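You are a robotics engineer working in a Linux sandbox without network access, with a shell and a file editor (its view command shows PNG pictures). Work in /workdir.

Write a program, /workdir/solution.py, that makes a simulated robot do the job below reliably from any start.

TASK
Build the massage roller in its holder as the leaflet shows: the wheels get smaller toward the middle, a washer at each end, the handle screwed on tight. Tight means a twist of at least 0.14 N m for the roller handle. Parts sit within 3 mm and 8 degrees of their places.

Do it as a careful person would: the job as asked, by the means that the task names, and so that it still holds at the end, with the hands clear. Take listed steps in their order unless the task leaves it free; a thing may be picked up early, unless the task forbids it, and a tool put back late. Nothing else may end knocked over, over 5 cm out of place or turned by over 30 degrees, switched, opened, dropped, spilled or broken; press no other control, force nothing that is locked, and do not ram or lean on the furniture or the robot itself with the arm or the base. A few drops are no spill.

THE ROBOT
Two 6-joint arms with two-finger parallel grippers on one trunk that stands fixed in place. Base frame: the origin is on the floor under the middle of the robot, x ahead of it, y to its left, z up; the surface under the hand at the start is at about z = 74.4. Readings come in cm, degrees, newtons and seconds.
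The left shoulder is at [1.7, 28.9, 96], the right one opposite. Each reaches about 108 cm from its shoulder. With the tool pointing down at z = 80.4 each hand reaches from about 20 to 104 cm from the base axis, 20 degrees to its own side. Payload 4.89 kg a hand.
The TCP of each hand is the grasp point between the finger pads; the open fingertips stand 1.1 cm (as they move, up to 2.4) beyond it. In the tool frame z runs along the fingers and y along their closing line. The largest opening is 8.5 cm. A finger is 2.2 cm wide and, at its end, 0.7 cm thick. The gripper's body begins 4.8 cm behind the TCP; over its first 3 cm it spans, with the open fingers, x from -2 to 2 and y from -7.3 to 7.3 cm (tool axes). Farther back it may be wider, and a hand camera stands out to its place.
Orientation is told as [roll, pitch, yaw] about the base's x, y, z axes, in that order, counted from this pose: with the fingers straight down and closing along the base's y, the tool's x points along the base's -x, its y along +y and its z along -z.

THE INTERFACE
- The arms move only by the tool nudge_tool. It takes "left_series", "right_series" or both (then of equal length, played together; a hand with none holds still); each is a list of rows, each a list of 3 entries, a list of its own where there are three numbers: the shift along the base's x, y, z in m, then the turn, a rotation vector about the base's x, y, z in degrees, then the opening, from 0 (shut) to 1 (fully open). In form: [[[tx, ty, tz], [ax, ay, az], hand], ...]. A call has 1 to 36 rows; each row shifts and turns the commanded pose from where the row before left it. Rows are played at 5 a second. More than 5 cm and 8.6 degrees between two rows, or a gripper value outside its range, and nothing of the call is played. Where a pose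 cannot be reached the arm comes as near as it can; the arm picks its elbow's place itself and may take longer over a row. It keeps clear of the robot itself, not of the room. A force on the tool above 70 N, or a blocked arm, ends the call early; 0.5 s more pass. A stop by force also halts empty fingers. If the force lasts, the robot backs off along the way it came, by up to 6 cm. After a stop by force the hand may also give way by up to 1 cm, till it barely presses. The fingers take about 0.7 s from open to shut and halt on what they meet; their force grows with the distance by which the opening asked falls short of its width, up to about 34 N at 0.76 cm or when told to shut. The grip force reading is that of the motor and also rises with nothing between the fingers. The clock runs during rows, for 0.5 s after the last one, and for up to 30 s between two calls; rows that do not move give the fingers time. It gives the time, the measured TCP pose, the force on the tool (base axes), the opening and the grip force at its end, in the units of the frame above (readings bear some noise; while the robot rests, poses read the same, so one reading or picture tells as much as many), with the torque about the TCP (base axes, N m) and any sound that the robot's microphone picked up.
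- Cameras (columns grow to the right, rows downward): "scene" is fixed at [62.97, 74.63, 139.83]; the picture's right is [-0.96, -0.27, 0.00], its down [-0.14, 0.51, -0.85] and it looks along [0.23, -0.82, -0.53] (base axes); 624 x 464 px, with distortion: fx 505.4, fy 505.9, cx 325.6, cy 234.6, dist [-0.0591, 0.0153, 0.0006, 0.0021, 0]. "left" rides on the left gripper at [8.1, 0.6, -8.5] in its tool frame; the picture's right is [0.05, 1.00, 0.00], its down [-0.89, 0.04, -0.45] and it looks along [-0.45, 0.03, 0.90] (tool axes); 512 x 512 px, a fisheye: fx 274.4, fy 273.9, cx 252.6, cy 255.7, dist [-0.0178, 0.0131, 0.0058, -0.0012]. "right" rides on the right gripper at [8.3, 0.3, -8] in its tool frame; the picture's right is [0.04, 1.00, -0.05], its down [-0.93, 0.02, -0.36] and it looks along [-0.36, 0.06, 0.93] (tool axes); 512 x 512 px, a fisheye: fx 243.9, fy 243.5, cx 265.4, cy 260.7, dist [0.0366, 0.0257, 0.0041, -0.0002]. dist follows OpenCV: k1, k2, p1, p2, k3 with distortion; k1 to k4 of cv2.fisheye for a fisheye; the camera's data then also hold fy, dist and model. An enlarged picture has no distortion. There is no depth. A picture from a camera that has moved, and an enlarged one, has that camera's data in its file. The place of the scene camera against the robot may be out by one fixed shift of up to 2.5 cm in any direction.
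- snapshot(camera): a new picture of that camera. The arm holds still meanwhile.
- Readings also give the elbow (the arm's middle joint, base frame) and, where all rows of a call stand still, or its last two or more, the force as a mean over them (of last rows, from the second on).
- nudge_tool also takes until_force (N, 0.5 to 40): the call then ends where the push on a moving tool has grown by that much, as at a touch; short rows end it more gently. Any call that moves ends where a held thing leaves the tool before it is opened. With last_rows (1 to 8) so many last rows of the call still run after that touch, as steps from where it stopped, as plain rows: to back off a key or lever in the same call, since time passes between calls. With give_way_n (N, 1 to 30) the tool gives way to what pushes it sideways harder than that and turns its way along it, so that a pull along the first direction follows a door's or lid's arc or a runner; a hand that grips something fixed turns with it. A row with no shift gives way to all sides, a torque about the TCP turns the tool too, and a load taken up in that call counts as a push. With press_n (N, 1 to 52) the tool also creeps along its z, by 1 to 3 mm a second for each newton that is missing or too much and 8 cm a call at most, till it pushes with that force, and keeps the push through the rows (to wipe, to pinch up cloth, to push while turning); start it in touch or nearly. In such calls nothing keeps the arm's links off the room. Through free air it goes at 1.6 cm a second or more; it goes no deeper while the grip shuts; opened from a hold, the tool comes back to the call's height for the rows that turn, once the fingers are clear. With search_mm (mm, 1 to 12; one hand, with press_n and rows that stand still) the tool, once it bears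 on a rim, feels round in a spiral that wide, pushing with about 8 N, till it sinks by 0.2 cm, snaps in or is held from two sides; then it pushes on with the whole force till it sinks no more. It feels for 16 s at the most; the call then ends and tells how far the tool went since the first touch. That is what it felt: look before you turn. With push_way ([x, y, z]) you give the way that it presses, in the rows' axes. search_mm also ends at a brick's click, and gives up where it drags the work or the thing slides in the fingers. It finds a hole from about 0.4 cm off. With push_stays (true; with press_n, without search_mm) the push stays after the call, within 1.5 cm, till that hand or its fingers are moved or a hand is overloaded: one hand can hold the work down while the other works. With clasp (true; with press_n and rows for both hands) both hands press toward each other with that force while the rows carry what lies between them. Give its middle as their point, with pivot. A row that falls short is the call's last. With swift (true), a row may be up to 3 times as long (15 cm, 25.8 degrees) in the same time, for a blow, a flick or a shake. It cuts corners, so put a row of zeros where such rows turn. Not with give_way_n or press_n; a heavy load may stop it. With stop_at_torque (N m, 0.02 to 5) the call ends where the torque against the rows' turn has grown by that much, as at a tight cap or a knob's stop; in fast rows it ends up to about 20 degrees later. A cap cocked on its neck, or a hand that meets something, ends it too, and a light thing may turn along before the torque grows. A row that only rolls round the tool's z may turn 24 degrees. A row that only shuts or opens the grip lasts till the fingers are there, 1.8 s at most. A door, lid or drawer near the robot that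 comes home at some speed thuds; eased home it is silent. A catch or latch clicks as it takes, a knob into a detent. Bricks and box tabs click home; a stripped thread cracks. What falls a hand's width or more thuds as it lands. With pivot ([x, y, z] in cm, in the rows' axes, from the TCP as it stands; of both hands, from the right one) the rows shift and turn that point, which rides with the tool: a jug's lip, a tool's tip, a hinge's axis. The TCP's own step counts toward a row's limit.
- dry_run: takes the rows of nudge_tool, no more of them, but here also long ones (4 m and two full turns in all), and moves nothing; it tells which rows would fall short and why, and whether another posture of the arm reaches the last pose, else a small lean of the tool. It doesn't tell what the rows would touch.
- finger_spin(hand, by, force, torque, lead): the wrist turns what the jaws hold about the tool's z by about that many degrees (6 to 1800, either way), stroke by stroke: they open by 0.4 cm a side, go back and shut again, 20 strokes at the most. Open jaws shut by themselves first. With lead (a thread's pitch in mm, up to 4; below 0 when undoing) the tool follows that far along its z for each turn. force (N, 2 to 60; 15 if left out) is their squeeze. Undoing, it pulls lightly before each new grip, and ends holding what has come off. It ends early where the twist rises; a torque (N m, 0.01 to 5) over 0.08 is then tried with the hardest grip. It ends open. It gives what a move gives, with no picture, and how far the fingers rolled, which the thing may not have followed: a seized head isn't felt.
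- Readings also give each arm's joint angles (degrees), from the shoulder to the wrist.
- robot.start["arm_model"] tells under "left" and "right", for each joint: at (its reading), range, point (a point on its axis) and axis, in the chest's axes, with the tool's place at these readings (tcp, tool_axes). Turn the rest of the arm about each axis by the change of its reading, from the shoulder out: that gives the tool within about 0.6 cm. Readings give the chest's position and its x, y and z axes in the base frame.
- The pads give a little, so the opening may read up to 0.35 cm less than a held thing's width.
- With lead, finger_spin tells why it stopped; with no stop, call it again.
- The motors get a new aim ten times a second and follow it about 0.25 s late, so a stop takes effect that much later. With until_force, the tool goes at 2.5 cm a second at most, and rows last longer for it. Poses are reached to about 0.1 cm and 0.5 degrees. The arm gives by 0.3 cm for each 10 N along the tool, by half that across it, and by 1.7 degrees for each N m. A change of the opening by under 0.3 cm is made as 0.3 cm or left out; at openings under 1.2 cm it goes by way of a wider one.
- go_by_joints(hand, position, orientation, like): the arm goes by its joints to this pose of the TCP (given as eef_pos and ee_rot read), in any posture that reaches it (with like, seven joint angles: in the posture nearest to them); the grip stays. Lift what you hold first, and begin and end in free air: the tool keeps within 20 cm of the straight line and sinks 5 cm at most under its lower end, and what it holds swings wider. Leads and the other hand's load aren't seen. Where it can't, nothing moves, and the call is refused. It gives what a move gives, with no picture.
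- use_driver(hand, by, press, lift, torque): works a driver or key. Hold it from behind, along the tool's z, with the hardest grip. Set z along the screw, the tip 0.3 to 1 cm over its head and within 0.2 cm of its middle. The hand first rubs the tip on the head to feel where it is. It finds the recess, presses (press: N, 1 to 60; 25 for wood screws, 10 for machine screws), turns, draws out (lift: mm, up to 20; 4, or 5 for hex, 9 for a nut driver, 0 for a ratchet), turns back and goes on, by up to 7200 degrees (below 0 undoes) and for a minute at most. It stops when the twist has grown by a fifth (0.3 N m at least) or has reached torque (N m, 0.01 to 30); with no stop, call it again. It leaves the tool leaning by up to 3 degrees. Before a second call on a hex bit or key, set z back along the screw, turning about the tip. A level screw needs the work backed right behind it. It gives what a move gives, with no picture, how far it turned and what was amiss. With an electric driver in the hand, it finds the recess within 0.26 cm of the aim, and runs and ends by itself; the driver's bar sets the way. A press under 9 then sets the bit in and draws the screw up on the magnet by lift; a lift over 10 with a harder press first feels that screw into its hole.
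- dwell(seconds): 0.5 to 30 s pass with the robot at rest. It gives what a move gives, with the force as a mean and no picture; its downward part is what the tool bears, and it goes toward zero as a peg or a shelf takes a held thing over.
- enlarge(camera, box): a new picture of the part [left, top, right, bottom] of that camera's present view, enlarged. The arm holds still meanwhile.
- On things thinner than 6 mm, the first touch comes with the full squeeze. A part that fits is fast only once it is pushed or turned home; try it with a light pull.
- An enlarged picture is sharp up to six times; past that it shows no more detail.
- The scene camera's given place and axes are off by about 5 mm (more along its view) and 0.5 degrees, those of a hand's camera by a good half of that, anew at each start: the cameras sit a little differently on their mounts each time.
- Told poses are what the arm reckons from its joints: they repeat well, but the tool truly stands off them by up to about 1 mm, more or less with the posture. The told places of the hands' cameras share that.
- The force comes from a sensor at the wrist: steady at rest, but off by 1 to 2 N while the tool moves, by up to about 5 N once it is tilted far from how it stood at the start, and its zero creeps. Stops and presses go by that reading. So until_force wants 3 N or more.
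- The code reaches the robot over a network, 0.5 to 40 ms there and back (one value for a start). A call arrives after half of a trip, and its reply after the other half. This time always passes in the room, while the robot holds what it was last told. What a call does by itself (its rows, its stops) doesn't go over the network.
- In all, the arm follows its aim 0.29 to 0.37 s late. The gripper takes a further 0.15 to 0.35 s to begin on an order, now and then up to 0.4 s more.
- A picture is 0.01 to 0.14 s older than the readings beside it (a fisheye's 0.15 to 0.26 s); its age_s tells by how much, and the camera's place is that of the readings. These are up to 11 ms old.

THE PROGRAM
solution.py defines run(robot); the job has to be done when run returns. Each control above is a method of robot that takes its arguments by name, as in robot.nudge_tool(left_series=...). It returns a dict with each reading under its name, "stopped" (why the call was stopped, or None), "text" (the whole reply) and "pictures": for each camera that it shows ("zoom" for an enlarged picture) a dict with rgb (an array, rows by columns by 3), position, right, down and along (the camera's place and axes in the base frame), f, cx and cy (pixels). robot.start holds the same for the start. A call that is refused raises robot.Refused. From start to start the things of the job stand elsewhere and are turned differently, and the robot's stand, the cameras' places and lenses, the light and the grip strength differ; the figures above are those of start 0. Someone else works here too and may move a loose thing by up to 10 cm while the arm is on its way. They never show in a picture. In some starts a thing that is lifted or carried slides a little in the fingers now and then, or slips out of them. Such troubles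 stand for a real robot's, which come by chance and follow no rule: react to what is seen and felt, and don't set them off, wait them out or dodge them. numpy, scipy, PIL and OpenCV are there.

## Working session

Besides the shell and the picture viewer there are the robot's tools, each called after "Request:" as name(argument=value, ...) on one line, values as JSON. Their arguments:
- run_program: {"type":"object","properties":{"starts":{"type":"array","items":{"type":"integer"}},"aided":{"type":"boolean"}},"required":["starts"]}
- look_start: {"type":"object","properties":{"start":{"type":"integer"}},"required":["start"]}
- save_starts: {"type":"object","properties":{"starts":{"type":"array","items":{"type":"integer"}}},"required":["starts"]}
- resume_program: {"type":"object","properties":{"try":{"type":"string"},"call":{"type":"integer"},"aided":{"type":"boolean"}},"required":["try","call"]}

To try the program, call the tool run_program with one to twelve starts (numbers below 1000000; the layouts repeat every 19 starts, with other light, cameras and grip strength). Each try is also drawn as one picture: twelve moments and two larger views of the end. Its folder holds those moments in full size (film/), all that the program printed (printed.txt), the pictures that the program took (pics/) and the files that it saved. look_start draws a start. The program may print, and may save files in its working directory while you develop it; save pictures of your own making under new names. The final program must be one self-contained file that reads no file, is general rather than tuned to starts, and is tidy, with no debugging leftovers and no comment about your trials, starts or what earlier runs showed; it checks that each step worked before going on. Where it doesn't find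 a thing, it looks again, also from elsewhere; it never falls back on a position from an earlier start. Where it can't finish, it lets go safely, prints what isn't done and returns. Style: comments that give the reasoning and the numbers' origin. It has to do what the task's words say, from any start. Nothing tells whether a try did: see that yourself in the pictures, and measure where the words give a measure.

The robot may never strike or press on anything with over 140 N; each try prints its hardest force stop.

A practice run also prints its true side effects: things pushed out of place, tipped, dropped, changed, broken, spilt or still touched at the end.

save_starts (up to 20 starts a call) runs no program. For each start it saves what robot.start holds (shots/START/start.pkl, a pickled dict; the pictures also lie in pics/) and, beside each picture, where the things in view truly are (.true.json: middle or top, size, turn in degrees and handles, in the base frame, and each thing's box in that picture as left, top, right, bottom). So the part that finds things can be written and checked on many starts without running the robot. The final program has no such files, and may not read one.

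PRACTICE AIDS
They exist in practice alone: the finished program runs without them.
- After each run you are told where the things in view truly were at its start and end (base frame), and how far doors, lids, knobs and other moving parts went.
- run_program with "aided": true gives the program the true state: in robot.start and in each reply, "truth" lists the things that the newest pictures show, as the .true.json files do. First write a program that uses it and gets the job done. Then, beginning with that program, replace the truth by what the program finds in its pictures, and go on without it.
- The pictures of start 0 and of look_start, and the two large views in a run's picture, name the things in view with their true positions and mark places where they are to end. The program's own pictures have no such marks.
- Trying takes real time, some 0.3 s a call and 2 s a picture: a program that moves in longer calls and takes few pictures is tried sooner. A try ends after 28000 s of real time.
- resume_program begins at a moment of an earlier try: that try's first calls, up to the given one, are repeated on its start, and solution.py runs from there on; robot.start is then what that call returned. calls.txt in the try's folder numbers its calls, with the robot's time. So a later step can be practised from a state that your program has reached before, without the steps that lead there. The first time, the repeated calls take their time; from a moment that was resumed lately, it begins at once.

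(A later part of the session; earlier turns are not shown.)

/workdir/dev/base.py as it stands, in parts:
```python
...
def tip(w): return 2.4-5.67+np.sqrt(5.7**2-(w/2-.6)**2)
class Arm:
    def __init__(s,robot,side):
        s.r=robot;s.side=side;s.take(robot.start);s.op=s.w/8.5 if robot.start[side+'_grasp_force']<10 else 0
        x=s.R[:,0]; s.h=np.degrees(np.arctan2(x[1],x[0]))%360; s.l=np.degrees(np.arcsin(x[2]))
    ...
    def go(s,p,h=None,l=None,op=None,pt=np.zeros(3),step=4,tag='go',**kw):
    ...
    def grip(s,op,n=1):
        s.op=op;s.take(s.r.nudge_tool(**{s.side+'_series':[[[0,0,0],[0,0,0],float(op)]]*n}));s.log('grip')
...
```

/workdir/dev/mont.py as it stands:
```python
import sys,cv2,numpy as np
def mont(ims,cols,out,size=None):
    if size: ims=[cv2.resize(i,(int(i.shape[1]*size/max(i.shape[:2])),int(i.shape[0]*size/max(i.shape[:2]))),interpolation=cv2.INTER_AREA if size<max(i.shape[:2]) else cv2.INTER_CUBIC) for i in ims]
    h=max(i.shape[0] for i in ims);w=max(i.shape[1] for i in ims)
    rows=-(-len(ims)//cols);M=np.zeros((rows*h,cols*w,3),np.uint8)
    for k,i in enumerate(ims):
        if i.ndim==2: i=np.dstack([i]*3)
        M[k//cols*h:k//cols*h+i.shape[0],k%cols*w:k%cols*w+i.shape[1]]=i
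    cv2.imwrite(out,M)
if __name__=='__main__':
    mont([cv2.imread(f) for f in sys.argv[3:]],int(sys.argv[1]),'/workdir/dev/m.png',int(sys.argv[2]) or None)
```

View /workdir/dev/m.png

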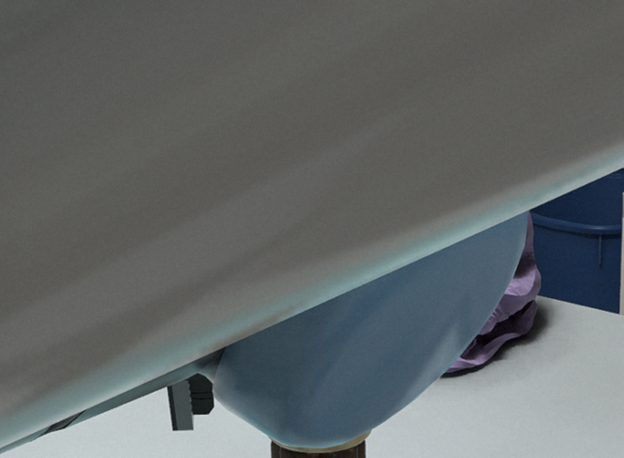

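```bash
cd /workdir; cat > dev/collect.py <<'E'
def proj(pic,P,pos=None,Rc=None):
    pos=pic['position'] if pos is None else pos
    Rc=np.array([pic['right'],pic['down'],pic['along']]) if Rc is None else Rc
    q=(np.asarray(P)-pos)@Rc.T
    r=np.hypot(q[...,0],q[...,1])+1e-9;th=np.arctan2(r,q[...,2]);k=pic['dist']
    d=th*(1+k[0]*th**2+k[1]*th**4+k[2]*th**6+k[3]*th**8)/r
    return np.stack([pic['cx']+pic['f']*q[...,0]*d,pic['cy']+pic['fy']*q[...,1]*d],-1)
def run(robot):
    Arm.log=lambda s,t:None
    A={k:Arm(robot,k) for k in('left','right')}
    out=[]
    for k,a in A.items():
        a.pic=p=robot.start['pictures'][k];a.cp=a.R.T@(p['position']-a.p);a.cR=np.array([p['right'],p['down'],p['along']])@a.R
    def keep(tag,a,r,key,**kw):
        p=dict(r['pictures'][key]);p['rgb']=cv2.imencode('.png',p['rgb'])[1]
        out.append(dict(tag=tag,side=a.side,pic=p,truth=r['truth'],tcp=a.p,R=a.R,w=a.w,h=a.h,l=a.l,**kw));return r
    def zoom(tag,a,c,half,**kw):
        a.grip(a.op,1)
        P=np.array(c)+half*np.array([[np.cos(t),np.sin(t),0] for t in np.arange(12)*np.pi/6])
        uv=proj(a.pic,P,a.p+a.R@a.cp,a.cR@a.R.T);lo,hi=uv.min(0),uv.max(0);m=(lo+hi)/2;s=max((hi-lo).max()/2,43)
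        box=np.clip(np.round([*(m-s),*(m+s)]),0,511).astype(int).tolist()
        return keep(tag,a,robot.enlarge(camera=a.side,box=box),'zoom',c=np.array(c),**kw)
    T=robot.start['truth'];ys=[t['centre'][1] for t in T if 'wheel' in t['name']];yc=(min(ys)+max(ys))/2
    A['left'].go([76,yc+19,106]);A['right'].go([76,yc-19,106])
    T={}
    for k,a in A.items():
        a.grip(1,1)
        r=keep('raw',a,robot.snapshot(camera=k),k)
        for t in r['truth']+robot.start['truth']: T[t['name'],round(t['centre'][0]/2),round(t['centre'][1]/2)]=t
        zoom('wide',a,[78,a.p[1],75],22)
    T=list(T.values());ax=[t for t in T if 'axle' in t['name']][0];rod=np.array(ax['centre'][:2]);top=ax['foot_top_z'][1]
    A['left'].go([60,rod[1]+38,105]);A['right'].go([60,rod[1]-38,105])
    for k,a in A.items():
        sg=1 if k=='right' else -1;H=lambda d:180-sg*(180-d)
        a.go([60,rod[1]-sg*38,105],H(45),40)
        a.go([*rod,top+17],pt=a.cp);zoom('tip',a,[*rod,top],2.5)
        mine=[t for t in T if (t['centre'][1]<rod[1])==(k=='right') and ('wheel' in t['name'] or 'washer' in t['name'])]
        mine.sort(key=lambda t:('washer' not in t['name'],-t['tilt'],t['centre'][0]))
        for i,t in enumerate(mine[:3]):
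            c=t['centre'][:2];z=t['foot_top_z'][1]
            a.go([*c,top+17],H(35),pt=a.cp);zoom('high',a,[*c,z],13,t=t)
            a.go([*c,z+18],pt=a.cp);zoom('near',a,[*c,z],4,t=t)
            if i==1:
                a.go([c[0]-6,c[1]-sg*4,z+18],pt=a.cp);zoom('side',a,[*c,z],4,t=t)
                a.go([*c,z+18],H(115),pt=a.cp);zoom('turn',a,[*c,z],4,t=t)
            a.go([*c,top+17],pt=a.cp)
        if k=='right':
            t=[t for t in T if t['name']=='roller handle'][0];c=np.array(t['centre'])
            a.go([*c[:2],top+17],H(30),pt=a.cp);a.go([*c[:2],c[2]+20],pt=a.cp);zoom('handle',a,c,5,t=t)
            d=np.array([np.cos(np.radians(t['yaw'])),np.sin(np.radians(t['yaw'])),0])
            for e in(1,-1):
                q=c+e*d*12+[0,0,19]
                if np.hypot(q[0]-6,q[1]+42)<101 and np.linalg.norm(q[:2]-rod)>12:
                    a.go([*(a.p+a.R@a.cp)[:2],top+17],pt=a.cp);a.go([*q[:2],top+17],pt=a.cp)
                    a.go(q,pt=a.cp);zoom('end',a,c+e*d*3.3,3,t=t,e=e)
            a.go([*(a.p+a.R@a.cp)[:2],top+17],pt=a.cp)
        a.go([60,rod[1]-sg*38,105])
    pickle.dump(dict(T=T,shots=out),open('data.pkl','wb'))
E
cat dev/base.py dev/collect.py > solution.py
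```

```text
(no output)
```

Request:
run_program(starts=[0,3,15], aided=true)

```text
start 0: the program crashed; ended at 0 s after 1 calls; force stops 0; side effects: none; picture: runs/009_start0/film.png
truly, at the start (base frame, cm): end washer middle [87.9, 10.4, 75.5], turned 67.0 degrees; large toothed wheel middle [80.5, 9.7, 75.9], turned -152.0 degrees; large smooth wheel middle [65.3, -23.0, 75.9], turned -104.0 degrees; small toothed wheel middle [72.3, 10.6, 75.9], turned 4.0 degrees; small smooth wheel middle [68.0, -17.2, 75.9], turned -49.0 degrees; small smooth wheel middle [82.6, 18.6, 75.9], turned -64.0 degrees; small toothed wheel middle [81.0, -27.2, 75.9], turned 132.0 degrees; large smooth wheel middle [78.6, -12.5, 75.9], turned 132.0 degrees; large toothed wheel middle [73.5, 23.6, 75.9], turned -170.0 degrees; end washer middle [93.0, -15.9, 74.8], turned 136.0 degrees; roller handle middle [88.9, -25.2, 76.4], turned -14.0 degrees
truly, at the end (base frame, cm): end washer middle [87.9, 10.4, 75.5], turned 67.0 degrees; large toothed wheel middle [80.5, 9.7, 75.9], turned -152.0 degrees; large smooth wheel middle [65.3, -23.0, 75.9], turned -104.0 degrees; small toothed wheel middle [72.3, 10.6, 75.9], turned 4.0 degrees; small smooth wheel middle [68.0, -17.2, 75.9], turned -49.0 degrees; small smooth wheel middle [82.6, 18.6, 75.9], turned -64.0 degrees; small toothed wheel middle [81.0, -27.2, 75.9], turned 132.0 degrees; large smooth wheel middle [78.6, -12.5, 75.9], turned 132.0 degrees; large toothed wheel middle [73.5, 23.6, 75.9], turned -170.0 degrees; end washer middle [93.0, -15.9, 74.8], turned 136.0 degrees; roller handle middle [88.9, -25.2, 76.4], turned -14.0 degrees
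Traceback (most recent call last):
  File "solution.py", line 59, in run
    A['left'].go([76,yc+19,106]);A['right'].go([76,yc-19,106])
    ~~~~~~~~~~~~^^^^^^^^^^^^^^^^
  File "solution.py", line 28, in go
    s.take(s.r.nudge_tool(**{s.side+'_series':rows[i:i+36]},**kw))
           ~~~~~~~~~~~~~~^^^^^^^^^^^^^^^^^^^^^^^^^^^^^^^^^^^^^^^^
Refused: 1.0023529411764704 is not a number from 0 to 1

start 3: the program ran to its end; ended at 110 s after 91 calls; force stops 0; side effects: none; picture: runs/009_start3/film.png
truly, at the start (base frame, cm): end washer middle [92.6, 4.7, 75.3], turned 54.0 degrees; large toothed wheel middle [67.7, -34.7, 75.6], turned -40.0 degrees; large smooth wheel middle [69.5, 8.8, 75.6], turned -95.0 degrees; small toothed wheel middle [78.1, -32.7, 75.6], turned -41.0 degrees; small smooth wheel middle [75.3, 0.3, 75.6], turned 74.0 degrees; small smooth wheel middle [69.4, -25.6, 75.6], turned -53.0 degrees; small toothed wheel middle [78.8, 12.0, 75.6], turned 113.0 degrees; large smooth wheel middle [82.6, 5.5, 75.6], turned -22.0 degrees; large toothed wheel middle [80.9, -24.1, 75.6], turned 20.0 degrees; end washer middle [89.9, -29.7, 75.3], turned -153.0 degrees; roller handle middle [89.0, -34.6, 76.2], turned -7.0 degrees; roller axle middle [81.9, -10.6, 86.1], turned -93.0 degrees
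truly, at the end (base frame, cm): end washer middle [92.6, 4.7, 75.3], turned 54.0 degrees; large toothed wheel middle [67.7, -34.7, 75.6], turned -40.0 degrees; large smooth wheel middle [69.5, 8.8, 75.6], turned -95.0 degrees; small toothed wheel middle [78.1, -32.7, 75.6], turned -41.0 degrees; small smooth wheel middle [75.3, 0.3, 75.6], turned 74.0 degrees; small smooth wheel middle [69.4, -25.6, 75.6], turned -53.0 degrees; small toothed wheel middle [78.8, 12.0, 75.6], turned 113.0 degrees; large smooth wheel middle [82.6, 5.5, 75.6], turned -22.0 degrees; large toothed wheel middle [80.9, -24.1, 75.6], turned 20.0 degrees; end washer middle [89.9, -29.7, 75.3], turned -153.0 degrees; roller handle middle [89.0, -34.6, 76.2], turned -7.0 degrees

start 15: the program crashed; ended at 0 s after 1 calls; force stops 0; side effects: none; picture: runs/009_start15/film.png
truly, at the start (base frame, cm): end washer middle [89.9, 7.9, 75.4], turned 134.0 degrees; large toothed wheel middle [69.3, -25.7, 76.0], turned -164.0 degrees; large smooth wheel middle [80.3, -13.0, 76.0], turned 162.0 degrees; small toothed wheel middle [70.2, -16.8, 76.0], turned 41.0 degrees; small smooth wheel middle [66.8, 12.7, 76.0], turned 101.0 degrees; small smooth wheel middle [79.1, -23.2, 76.0], turned -165.0 degrees; small toothed wheel middle [78.0, 19.0, 76.0], turned -90.0 degrees; large smooth wheel middle [75.4, 13.9, 76.0], turned 8.0 degrees; large toothed wheel middle [68.0, 21.1, 76.0], turned -23.0 degrees; end washer middle [91.7, -13.7, 75.0], turned 56.0 degrees; roller handle middle [92.1, -27.5, 76.3], turned 3.0 degrees; roller axle middle [79.6, -2.4, 85.9], turned -87.0 degrees
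truly, at the end (base frame, cm): end washer middle [89.9, 7.9, 75.4], turned 134.0 degrees; large toothed wheel middle [69.3, -25.7, 76.0], turned -164.0 degrees; large smooth wheel middle [80.3, -13.0, 76.0], turned 162.0 degrees; small toothed wheel middle [70.2, -16.8, 76.0], turned 41.0 degrees; small smooth wheel middle [66.8, 12.7, 76.0], turned 101.0 degrees; small smooth wheel middle [79.1, -23.2, 76.0], turned -165.0 degrees; small toothed wheel middle [78.0, 19.0, 76.0], turned -90.0 degrees; large smooth wheel middle [75.4, 13.9, 76.0], turned 8.0 degrees; large toothed wheel middle [68.0, 21.1, 76.0], turned -23.0 degrees; end washer middle [91.7, -13.7, 75.0], turned 56.0 degrees; roller handle middle [92.1, -27.5, 76.3], turned 3.0 degrees; roller axle middle [79.6, -2.4, 85.9], turned -87.0 degrees
Traceback (most recent call last):
  File "solution.py", line 59, in run
    A['left'].go([76,yc+19,106]);A['right'].go([76,yc-19,106])
    ~~~~~~~~~~~~^^^^^^^^^^^^^^^^
  File "solution.py", line 28, in go
    s.take(s.r.nudge_tool(**{s.side+'_series':rows[i:i+36]},**kw))
           ~~~~~~~~~~~~~~^^^^^^^^^^^^^^^^^^^^^^^^^^^^^^^^^^^^^^^^
Refused: 1.0011764705882353 is not a number from 0 to 1
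```

```bash
cd /workdir; sed -i 's|s.op=s.w/8.5 if|s.op=min(1,s.w/8.5) if|' dev/base.py; cat dev/base.py dev/collect.py > solution.py
```

```text
(no output)
```

Request:
run_program(starts=[0,1,2,5,6,9,11,14,15,16,18,32], aided=true)

```text
start 0: the program ran to its end; ended at 110 s after 91 calls; force stops 0; side effects: none; picture: runs/010_start0/film.png
truly, at the start (base frame, cm): end washer middle [87.9, 10.4, 75.5], turned 67.0 degrees; large toothed wheel middle [80.5, 9.7, 75.9], turned -152.0 degrees; large smooth wheel middle [65.3, -23.0, 75.9], turned -104.0 degrees; small toothed wheel middle [72.3, 10.6, 75.9], turned 4.0 degrees; small smooth wheel middle [68.0, -17.2, 75.9], turned -49.0 degrees; small smooth wheel middle [82.6, 18.6, 75.9], turned -64.0 degrees; small toothed wheel middle [81.0, -27.2, 75.9], turned 132.0 degrees; large smooth wheel middle [78.6, -12.5, 75.9], turned 132.0 degrees; large toothed wheel middle [73.5, 23.6, 75.9], turned -170.0 degrees; end washer middle [93.0, -15.9, 74.8], turned 136.0 degrees; roller handle middle [88.9, -25.2, 76.4], turned -14.0 degrees
truly, at the end (base frame, cm): end washer middle [87.9, 10.4, 75.5], turned 67.0 degrees; large toothed wheel middle [80.5, 9.7, 75.9], turned -152.0 degrees; large smooth wheel middle [65.3, -23.0, 75.9], turned -104.0 degrees; small toothed wheel middle [70.1, 1.3, 75.9], turned 5.0 degrees; small smooth wheel middle [68.0, -17.2, 75.9], turned -49.0 degrees; small smooth wheel middle [82.6, 18.6, 75.9], turned -64.0 degrees; small toothed wheel middle [81.0, -27.2, 75.9], turned 132.0 degrees; large smooth wheel middle [78.6, -12.5, 75.9], turned 132.0 degrees; large toothed wheel middle [73.5, 23.6, 75.9], turned -170.0 degrees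; end washer middle [93.0, -15.9, 74.8], turned 136.0 degrees; roller handle middle [88.9, -25.2, 76.4], turned -14.0 degrees

start 1: the program ran to its end; ended at 105 s after 91 calls; force stops 0; side effects: none; picture: runs/010_start1/film.png
truly, at the start (base frame, cm): end washer middle [92.1, 16.5, 75.9], turned -162.0 degrees; large toothed wheel middle [70.3, 17.9, 76.2], turned -144.0 degrees; large smooth wheel middle [75.5, -16.0, 76.2], turned 8.0 degrees; small toothed wheel middle [67.9, -10.7, 76.2], turned -129.0 degrees; small smooth wheel middle [67.7, 9.8, 76.2], turned 142.0 degrees; small smooth wheel middle [72.7, -23.5, 76.2], turned -167.0 degrees; small toothed wheel middle [80.9, 18.3, 76.2], turned -48.0 degrees; large smooth wheel middle [78.6, 8.1, 76.2], turned -67.0 degrees; large toothed wheel middle [67.2, -21.3, 76.2], turned -122.0 degrees; end washer middle [89.4, -19.3, 75.2], turned 76.0 degrees; roller handle middle [80.0, -24.2, 76.8], turned 152.0 degrees; roller axle middle [79.7, -5.9, 86.2], turned -97.0 degrees
truly, at the end (base frame, cm): end washer middle [92.1, 16.5, 75.9], turned -162.0 degrees; large toothed wheel middle [70.3, 17.9, 76.2], turned -144.0 degrees; large smooth wheel middle [75.5, -16.0, 76.2], turned 8.0 degrees; small toothed wheel middle [67.9, -10.7, 76.2], turned -129.0 degrees; small smooth wheel middle [67.7, 9.8, 76.2], turned 142.0 degrees; small smooth wheel middle [72.7, -23.5, 76.2], turned -167.0 degrees; small toothed wheel middle [80.9, 18.3, 76.2], turned -48.0 degrees; large smooth wheel middle [78.6, 8.1, 76.2], turned -67.0 degrees; large toothed wheel middle [65.9, -25.0, 76.2], turned -123.0 degrees; end washer middle [89.4, -19.3, 75.2], turned 76.0 degrees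; roller handle middle [80.0, -24.2, 76.8], turned 152.0 degrees

start 2: the program ran to its end; ended at 110 s after 91 calls; force stops 0; side effects: none; picture: runs/010_start2/film.png
truly, at the start (base frame, cm): end washer middle [90.0, 21.4, 73.5], turned -91.0 degrees; large toothed wheel middle [82.4, 16.4, 74.6], turned 94.0 degrees; large smooth wheel middle [75.8, -8.3, 74.6], turned 20.0 degrees; small toothed wheel middle [66.4, -16.3, 74.6], turned -10.0 degrees; small smooth wheel middle [67.6, 11.8, 74.6], turned -38.0 degrees; small smooth wheel middle [76.3, 25.7, 74.6], turned 82.0 degrees; small toothed wheel middle [79.6, -24.2, 74.6], turned 83.0 degrees; large smooth wheel middle [70.3, 22.7, 74.6], turned 61.0 degrees; large toothed wheel middle [69.1, -25.0, 74.6], turned 99.0 degrees; end washer middle [85.8, -12.2, 74.3], turned -161.0 degrees; roller handle middle [89.0, -20.7, 75.1], turned 3.0 degrees; roller axle middle [79.1, -0.2, 84.5], turned -89.0 degrees; roller work board middle [76.3, -0.2, 75.2], turned -89.0 degrees
truly, at the end (base frame, cm): end washer middle [90.0, 21.4, 73.5], turned -91.0 degrees; large toothed wheel middle [82.4, 16.4, 74.6], turned 94.0 degrees; large smooth wheel middle [75.8, -8.3, 74.6], turned 20.0 degrees; small toothed wheel middle [66.4, -16.3, 74.6], turned -10.0 degrees; small smooth wheel middle [67.6, 11.8, 74.6], turned -38.0 degrees; small smooth wheel middle [76.3, 25.7, 74.6], turned 82.0 degrees; small toothed wheel middle [79.6, -24.2, 74.6], turned 83.0 degrees; large smooth wheel middle [70.3, 22.7, 74.6], turned 61.0 degrees; large toothed wheel middle [69.1, -25.0, 74.6], turned 99.0 degrees; end washer middle [85.8, -12.2, 74.3], turned -161.0 degrees; roller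 handle middle [89.0, -20.7, 75.1], turned 3.0 degrees

start 5: the program ran to its end; ended at 109 s after 91 calls; force stops 0; side effects: none; picture: runs/010_start5/film.png
truly, at the start (base frame, cm): end washer middle [89.0, 21.4, 74.4], turned 10.0 degrees; large toothed wheel middle [67.8, 26.4, 74.7], turned 111.0 degrees; large smooth wheel middle [86.3, -7.1, 74.7], turned 155.0 degrees; small toothed wheel middle [69.5, -5.5, 74.7], turned 79.0 degrees; small smooth wheel middle [66.3, 12.4, 74.7], turned 38.0 degrees; small smooth wheel middle [84.4, -14.4, 74.7], turned 59.0 degrees; small toothed wheel middle [75.3, 27.8, 74.7], turned 58.0 degrees; large smooth wheel middle [70.3, -17.7, 74.7], turned -78.0 degrees; large toothed wheel middle [77.2, 19.8, 74.7], turned -12.0 degrees; end washer middle [96.4, -5.2, 73.6], turned -47.0 degrees; roller handle middle [92.1, -17.6, 75.3], turned -4.0 degrees; roller axle middle [81.0, 4.2, 85.1], turned -84.0 degrees
truly, at the end (base frame, cm): end washer middle [89.0, 21.4, 74.4], turned 10.0 degrees; large toothed wheel middle [67.8, 26.4, 74.7], turned 111.0 degrees; large smooth wheel middle [86.3, -7.1, 74.7], turned 155.0 degrees; small toothed wheel middle [69.5, -5.5, 74.7], turned 79.0 degrees; small smooth wheel middle [66.3, 12.4, 74.7], turned 38.0 degrees; small smooth wheel middle [84.4, -14.4, 74.7], turned 59.0 degrees; small toothed wheel middle [75.3, 27.8, 74.7], turned 58.0 degrees; large smooth wheel middle [70.3, -17.7, 74.7], turned -78.0 degrees; large toothed wheel middle [77.2, 19.8, 74.7], turned -12.0 degrees; end washer middle [96.4, -5.2, 73.6], turned -47.0 degrees; roller handle middle [92.1, -17.6, 75.3], turned -4.0 degrees

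start 6: the program ran to its end; ended at 102 s after 86 calls; force stops 0; side effects: none; picture: runs/010_start6/film.png
truly, at the start (base frame, cm): end washer middle [87.8, 9.5, 76.1], turned 43.0 degrees; large toothed wheel middle [69.0, -32.9, 76.4], turned -86.0 degrees; large smooth wheel middle [66.2, 14.1, 76.4], turned 86.0 degrees; small toothed wheel middle [69.6, -15.2, 76.4], turned -66.0 degrees; small smooth wheel middle [66.7, 3.3, 76.4], turned -85.0 degrees; small smooth wheel middle [79.8, -29.2, 76.4], turned 155.0 degrees; small toothed wheel middle [77.2, 18.8, 76.4], turned 24.0 degrees; large smooth wheel middle [77.9, -21.5, 76.4], turned 109.0 degrees; large toothed wheel middle [76.3, 11.4, 76.4], turned -151.0 degrees; end washer middle [91.7, -15.5, 76.1], turned 151.0 degrees; roller handle middle [86.3, -26.2, 77.0], turned 98.0 degrees
truly, at the end (base frame, cm): end washer middle [87.8, 9.5, 76.1], turned 43.0 degrees; large toothed wheel middle [69.0, -32.9, 76.4], turned -86.0 degrees; large smooth wheel middle [66.2, 14.1, 76.4], turned 86.0 degrees; small toothed wheel middle [69.6, -15.2, 76.4], turned -66.0 degrees; small smooth wheel middle [66.7, 3.3, 76.4], turned -85.0 degrees; small smooth wheel middle [79.8, -29.2, 76.4], turned 155.0 degrees; small toothed wheel middle [77.2, 18.8, 76.4], turned 24.0 degrees; large smooth wheel middle [77.9, -21.5, 76.4], turned 109.0 degrees; large toothed wheel middle [76.3, 11.4, 76.4], turned -151.0 degrees; end washer middle [91.7, -15.5, 76.1], turned 151.0 degrees; roller handle middle [86.3, -26.2, 77.0], turned 98.0 degrees

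start 9: the program ran to its end; ended at 106 s after 91 calls; force stops 0; side effects: none; picture: runs/010_start9/film.png
truly, at the start (base frame, cm): end washer middle [90.6, 2.5, 76.0], turned 110.0 degrees; large toothed wheel middle [73.3, 13.7, 76.3], turned 95.0 degrees; large smooth wheel middle [73.6, -32.0, 76.3], turned -144.0 degrees; small toothed wheel middle [78.4, -35.5, 76.3], turned -55.0 degrees; small smooth wheel middle [67.4, 9.0, 76.3], turned 0.0 degrees; small smooth wheel middle [69.7, -18.1, 76.3], turned -123.0 degrees; small toothed wheel middle [81.2, 18.1, 76.3], turned -72.0 degrees; large smooth wheel middle [79.2, 6.4, 76.3], turned 30.0 degrees; large toothed wheel middle [85.8, -25.7, 76.3], turned -124.0 degrees; end washer middle [90.9, -17.5, 76.0], turned 94.0 degrees; roller handle middle [88.6, -37.3, 76.8], turned -68.0 degrees; roller axle middle [82.1, -8.4, 86.8], turned -89.0 degrees; roller work board middle [79.1, -8.4, 76.9], turned -89.0 degrees
truly, at the end (base frame, cm): end washer middle [86.8, 8.3, 76.0], turned 115.0 degrees; large toothed wheel middle [73.3, 13.7, 76.3], turned 95.0 degrees; large smooth wheel middle [73.6, -32.0, 76.3], turned -144.0 degrees; small toothed wheel middle [78.4, -35.5, 76.3], turned -55.0 degrees; small smooth wheel middle [67.4, 9.0, 76.3], turned 0.0 degrees; small smooth wheel middle [69.7, -18.1, 76.3], turned -123.0 degrees; small toothed wheel middle [81.2, 18.1, 76.3], turned -72.0 degrees; large smooth wheel middle [79.2, 6.4, 76.3], turned 30.0 degrees; large toothed wheel middle [85.8, -25.7, 76.3], turned -124.0 degrees; end washer middle [90.9, -17.5, 76.0], turned 94.0 degrees; roller handle middle [88.6, -37.3, 76.8], turned -65.0 degrees

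start 11: the program ran to its end; ended at 108 s after 91 calls; force stops 0; side effects: none; picture: runs/010_start11/film.png
truly, at the start (base frame, cm): end washer middle [81.3, 13.3, 75.7], turned -84.0 degrees; large toothed wheel middle [64.5, 27.6, 76.0], turned -108.0 degrees; large smooth wheel middle [63.9, -16.5, 75.7], turned -160.0 degrees; small toothed wheel middle [67.8, -10.2, 76.0], turned -25.0 degrees; small smooth wheel middle [73.6, 12.8, 76.0], turned 174.0 degrees; small smooth wheel middle [80.5, -17.6, 76.0], turned 22.0 degrees; small toothed wheel middle [74.0, 28.3, 76.0], turned -31.0 degrees; large smooth wheel middle [76.6, -5.2, 76.0], turned -105.0 degrees; large toothed wheel middle [78.2, 21.2, 76.0], turned 163.0 degrees; end washer middle [89.3, -8.1, 75.7], turned 164.0 degrees; roller handle middle [90.5, -18.6, 76.5], turned 55.0 degrees; roller axle middle [78.6, 5.8, 86.1], turned -84.0 degrees
truly, at the end (base frame, cm): end washer middle [81.3, 13.3, 75.7], turned -84.0 degrees; large toothed wheel middle [64.5, 27.6, 76.0], turned -108.0 degrees; large smooth wheel middle [63.9, -16.5, 75.7], turned -160.0 degrees; small toothed wheel middle [67.8, -10.2, 76.0], turned -25.0 degrees; small smooth wheel middle [73.6, 12.8, 76.0], turned 174.0 degrees; small smooth wheel middle [80.5, -17.6, 76.0], turned 22.0 degrees; small toothed wheel middle [74.0, 28.3, 76.0], turned -31.0 degrees; large smooth wheel middle [76.6, -5.2, 76.0], turned -105.0 degrees; large toothed wheel middle [78.2, 21.2, 76.0], turned 163.0 degrees; end washer middle [89.3, -8.1, 75.7], turned 164.0 degrees; roller handle middle [90.5, -18.6, 76.5], turned 55.0 degrees

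start 14: the program ran to its end; ended at 103 s after 91 calls; force stops 0; side effects: none; picture: runs/010_start14/film.png
truly, at the start (base frame, cm): end washer middle [85.7, -1.1, 75.1], turned -136.0 degrees; large toothed wheel middle [80.5, -30.2, 75.5], turned -43.0 degrees; large smooth wheel middle [66.8, 7.7, 75.5], turned -133.0 degrees; small toothed wheel middle [75.0, -45.1, 75.5], turned 55.0 degrees; small smooth wheel middle [76.6, 7.4, 75.5], turned 98.0 degrees; small smooth wheel middle [64.6, -26.6, 75.5], turned 170.0 degrees; small toothed wheel middle [67.1, -3.0, 75.5], turned -86.0 degrees; large smooth wheel middle [79.6, 1.2, 75.5], turned 176.0 degrees; large toothed wheel middle [61.7, -33.2, 75.5], turned 101.0 degrees; end washer middle [90.1, -29.4, 74.3], turned 163.0 degrees; roller handle middle [83.4, -42.7, 76.0], turned -41.0 degrees; roller axle middle [76.5, -17.0, 86.0], turned -96.0 degrees
truly, at the end (base frame, cm): end washer middle [85.7, -1.1, 75.1], turned -136.0 degrees; large toothed wheel middle [80.5, -30.2, 75.5], turned -43.0 degrees; large smooth wheel middle [66.8, 7.7, 75.5], turned -133.0 degrees; small toothed wheel middle [75.0, -45.1, 75.5], turned 55.0 degrees; small smooth wheel middle [76.6, 7.4, 75.5], turned 98.0 degrees; small smooth wheel middle [64.6, -26.6, 75.5], turned 170.0 degrees; small toothed wheel middle [67.1, -3.0, 75.5], turned -86.0 degrees; large smooth wheel middle [79.6, 1.2, 75.5], turned 176.0 degrees; large toothed wheel middle [61.7, -33.2, 75.5], turned 101.0 degrees; end washer middle [90.1, -29.4, 74.3], turned 163.0 degrees; roller handle middle [83.4, -42.7, 76.0], turned -41.0 degrees

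start 15: the program ran to its end; ended at 110 s after 91 calls; force stops 0; side effects: none; picture: runs/010_start15/film.png
truly, at the start (base frame, cm): end washer middle [89.9, 7.9, 75.4], turned 134.0 degrees; large toothed wheel middle [69.3, -25.7, 76.0], turned -164.0 degrees; large smooth wheel middle [80.3, -13.0, 76.0], turned 162.0 degrees; small toothed wheel middle [70.2, -16.8, 76.0], turned 41.0 degrees; small smooth wheel middle [66.8, 12.7, 76.0], turned 101.0 degrees; small smooth wheel middle [79.1, -23.2, 76.0], turned -165.0 degrees; small toothed wheel middle [78.0, 19.0, 76.0], turned -90.0 degrees; large smooth wheel middle [75.4, 13.9, 76.0], turned 8.0 degrees; large toothed wheel middle [68.0, 21.1, 76.0], turned -23.0 degrees; end washer middle [91.7, -13.7, 75.0], turned 56.0 degrees; roller handle middle [92.1, -27.5, 76.3], turned 3.0 degrees; roller axle middle [79.6, -2.4, 85.9], turned -87.0 degrees
truly, at the end (base frame, cm): end washer middle [89.9, 7.9, 75.4], turned 134.0 degrees; large toothed wheel middle [73.4, -27.3, 76.0], turned -168.0 degrees; large smooth wheel middle [80.3, -13.0, 76.0], turned 162.0 degrees; small toothed wheel middle [70.2, -16.8, 76.0], turned 41.0 degrees; small smooth wheel middle [66.8, 12.7, 76.0], turned 101.0 degrees; small smooth wheel middle [79.1, -23.2, 76.0], turned -165.0 degrees; small toothed wheel middle [78.0, 19.0, 76.0], turned -90.0 degrees; large smooth wheel middle [75.4, 13.9, 76.0], turned 8.0 degrees; large toothed wheel middle [68.0, 21.1, 76.0], turned -23.0 degrees; end washer middle [91.7, -13.7, 75.0], turned 56.0 degrees; roller handle middle [92.1, -27.5, 76.3], turned 3.0 degrees

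start 16: the program ran to its end; ended at 101 s after 86 calls; force stops 0; side effects: none; picture: runs/010_start16/film.png
truly, at the start (base frame, cm): end washer middle [83.3, 20.8, 74.4], turned 134.0 degrees; large toothed wheel middle [74.9, 18.8, 74.7], turned 118.0 degrees; large smooth wheel middle [70.2, -20.5, 74.7], turned -33.0 degrees; small toothed wheel middle [71.8, 26.5, 74.7], turned -79.0 degrees; small smooth wheel middle [69.8, 9.9, 74.7], turned -72.0 degrees; small smooth wheel middle [70.5, -13.0, 74.7], turned 143.0 degrees; small toothed wheel middle [79.0, -22.1, 74.7], turned 67.0 degrees; large smooth wheel middle [65.5, 22.3, 74.7], turned -24.0 degrees; large toothed wheel middle [76.7, -11.7, 74.7], turned 10.0 degrees; end washer middle [88.5, -9.6, 74.4], turned -133.0 degrees; roller handle middle [93.1, -13.8, 75.1], turned 7.0 degrees; roller axle middle [79.4, 4.4, 85.3], turned -83.0 degrees; roller work board middle [76.4, 4.1, 75.4], turned -83.0 degrees
truly, at the end (base frame, cm): end washer middle [83.3, 20.8, 74.4], turned 134.0 degrees; large toothed wheel middle [74.9, 18.8, 74.7], turned 118.0 degrees; large smooth wheel middle [70.2, -20.5, 74.7], turned -33.0 degrees; small toothed wheel middle [71.8, 26.5, 74.7], turned -79.0 degrees; small smooth wheel middle [69.8, 9.9, 74.7], turned -72.0 degrees; small smooth wheel middle [70.5, -13.0, 74.7], turned 143.0 degrees; small toothed wheel middle [79.0, -22.1, 74.7], turned 67.0 degrees; large smooth wheel middle [65.5, 22.3, 74.7], turned -24.0 degrees; large toothed wheel middle [76.7, -11.7, 74.7], turned 10.0 degrees; end washer middle [88.5, -9.6, 74.4], turned -133.0 degrees; roller handle middle [93.1, -13.8, 75.1], turned 7.0 degrees

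start 18: the program ran to its end; ended at 105 s after 91 calls; force stops 0; side effects: none; picture: runs/010_start18/film.png
truly, at the start (base frame, cm): end washer middle [87.5, 23.0, 75.6], turned 77.0 degrees; large toothed wheel middle [69.5, -11.0, 75.9], turned -94.0 degrees; large smooth wheel middle [65.6, 32.0, 75.9], turned 129.0 degrees; small toothed wheel middle [76.7, -14.8, 75.9], turned -71.0 degrees; small smooth wheel middle [71.7, 22.9, 75.9], turned 20.0 degrees; small smooth wheel middle [67.8, -5.5, 75.9], turned 1.0 degrees; small toothed wheel middle [82.8, 33.0, 75.9], turned 96.0 degrees; large smooth wheel middle [77.3, 25.5, 75.9], turned 115.0 degrees; large toothed wheel middle [79.0, -7.6, 75.9], turned 89.0 degrees; end washer middle [91.5, 4.0, 75.3], turned -103.0 degrees; roller handle middle [86.0, -10.6, 76.5], turned 20.0 degrees; roller axle middle [79.7, 11.0, 86.5], turned -86.0 degrees
truly, at the end (base frame, cm): end washer middle [87.5, 23.0, 75.6], turned 77.0 degrees; large toothed wheel middle [69.5, -11.0, 75.9], turned -94.0 degrees; large smooth wheel middle [65.6, 32.0, 75.9], turned 129.0 degrees; small toothed wheel middle [76.7, -14.8, 75.9], turned -71.0 degrees; small smooth wheel middle [71.7, 22.9, 75.9], turned 20.0 degrees; small smooth wheel middle [67.8, -5.5, 75.9], turned 1.0 degrees; small toothed wheel middle [82.8, 33.0, 75.9], turned 96.0 degrees; large smooth wheel middle [77.3, 25.5, 75.9], turned 115.0 degrees; large toothed wheel middle [79.0, -7.6, 75.9], turned 89.0 degrees; end washer middle [91.5, 4.0, 75.3], turned -103.0 degrees; roller handle middle [86.0, -10.6, 76.5], turned 20.0 degrees

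start 32: the program ran to its end; ended at 110 s after 91 calls; force stops 0; side effects: none; picture: runs/010_start32/film.png
truly, at the start (base frame, cm): end washer middle [88.3, -9.9, 74.6], turned 76.0 degrees; large toothed wheel middle [64.7, -46.9, 74.9], turned 173.0 degrees; large smooth wheel middle [66.2, -2.4, 74.9], turned 11.0 degrees; small toothed wheel middle [66.2, -29.1, 74.9], turned 170.0 degrees; small smooth wheel middle [67.5, -10.5, 74.9], turned 76.0 degrees; small smooth wheel middle [77.8, -3.4, 74.9], turned 45.0 degrees; small toothed wheel middle [73.0, -47.4, 74.9], turned -11.0 degrees; large smooth wheel middle [75.8, -35.4, 74.9], turned -84.0 degrees; large toothed wheel middle [77.9, -10.8, 74.9], turned -148.0 degrees; end washer middle [82.2, -37.0, 74.6], turned 69.0 degrees; roller handle middle [90.5, -45.1, 74.7], turned 123.0 degrees; roller axle middle [78.1, -23.3, 84.8], turned -97.0 degrees; roller work board middle [75.4, -22.9, 75.5], turned -97.0 degrees
truly, at the end (base frame, cm): end washer middle [88.3, -9.9, 74.6], turned 76.0 degrees; large toothed wheel middle [64.7, -46.9, 74.9], turned 173.0 degrees; large smooth wheel middle [66.2, -2.4, 74.9], turned 11.0 degrees; small toothed wheel middle [66.2, -29.1, 74.9], turned 170.0 degrees; small smooth wheel middle [67.5, -10.5, 74.9], turned 76.0 degrees; small smooth wheel middle [77.8, -3.4, 74.9], turned 45.0 degrees; small toothed wheel middle [73.0, -47.4, 74.9], turned -11.0 degrees; large smooth wheel middle [75.8, -35.4, 74.9], turned -84.0 degrees; large toothed wheel middle [77.9, -10.8, 74.9], turned -148.0 degrees; end washer middle [82.2, -37.0, 74.6], turned 69.0 degrees; roller handle middle [90.5, -45.1, 74.7], turned 123.0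 degrees
```

```bash
cd /workdir; mkdir -p data; for d in runs/009_start3 runs/010_start*; do cp $d/data.pkl data/${d##*start}.pkl; done; cat > dev/dl.py <<'E'
import pickle,glob,cv2,numpy as np,os,sys
sys.path.insert(0,'/workdir/dev');sys.path.insert(0,'/workdir')
from mont import mont
def load():
    D={}
    for f in sorted(glob.glob('/workdir/data/*.pkl'),key=lambda f:int(os.path.basename(f)[:-4])):
        d=pickle.load(open(f,'rb'))
        for s in d['shots']: s['pic']['rgb']=cv2.imdecode(s['pic']['rgb'],1)
        D[int(os.path.basename(f)[:-4])]=d
    return D
def show(ims,cols,size=None): mont([np.ascontiguousarray(i[...,::-1]) if i.ndim==3 else i for i in ims],cols,'/workdir/dev/m.png',size)
E
cd dev; python3 -c "
from dl import *
D=load()
show([s['pic']['rgb'] for k,d in D.items() for s in d['shots'] if s['tag']=='wide'][:24],6,310)"
```

```text
(no output)
```

View /workdir/dev/m.png

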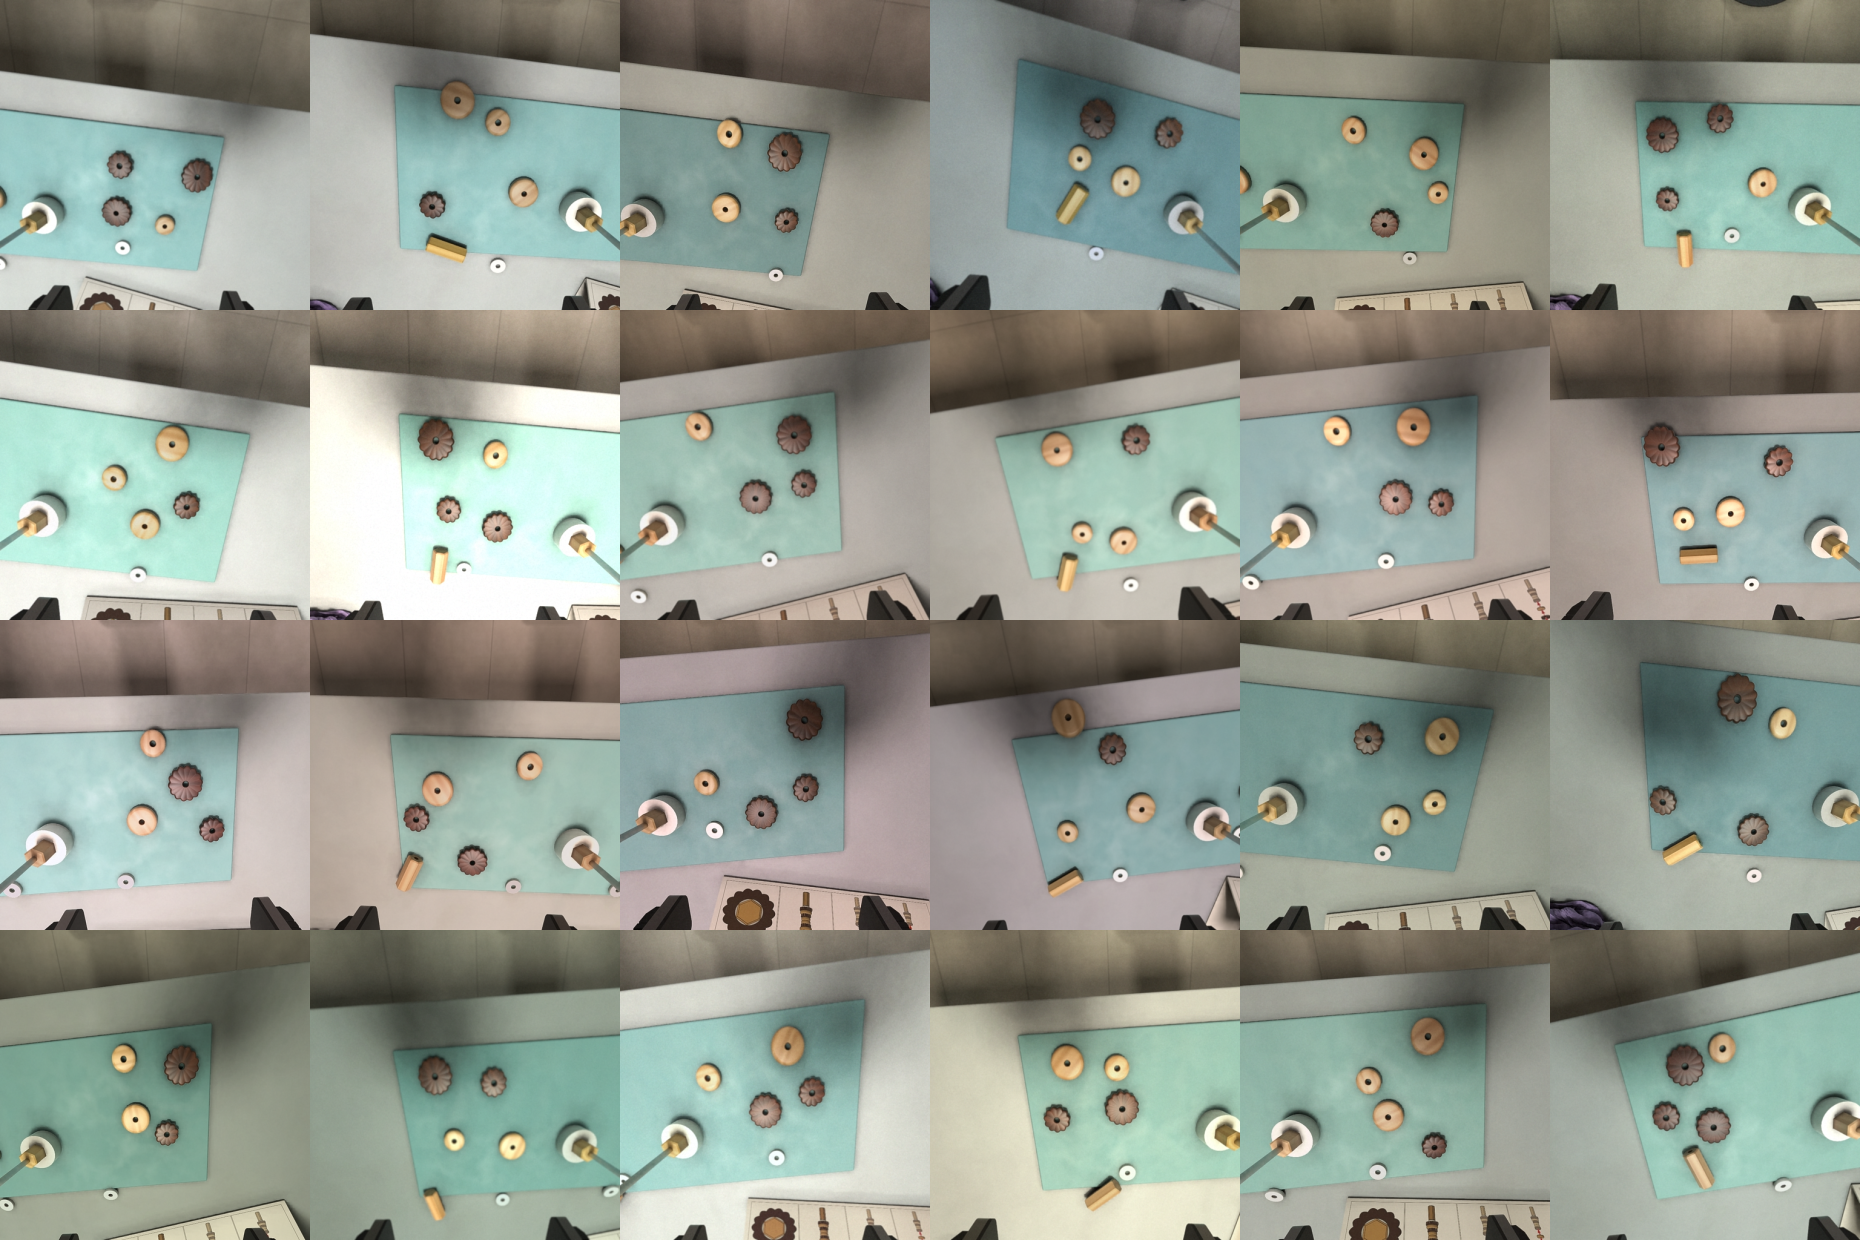

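```bash
cd /workdir/dev; python3 -c "
from dl import *
D=load()
S=[s for k,d in D.items() for s in d['shots']]
ims=[s['pic']['rgb'][128:384,128:384] for s in S if s['tag']=='tip'][:24]
ims+=[s['pic']['rgb'] for s in S if s['tag']=='near' and 'washer' in s['t']['name']][:24]
ims+=[s['pic']['rgb'] for s in S if s['tag']=='end'][:24]
ims+=[s['pic']['rgb'] for s in S if s['tag']=='handle'][:12]
ims+=[s['pic']['rgb'] for s in S if s['tag']=='side'][:12]
show(ims,12,160)"
```

```text
(no output)
```

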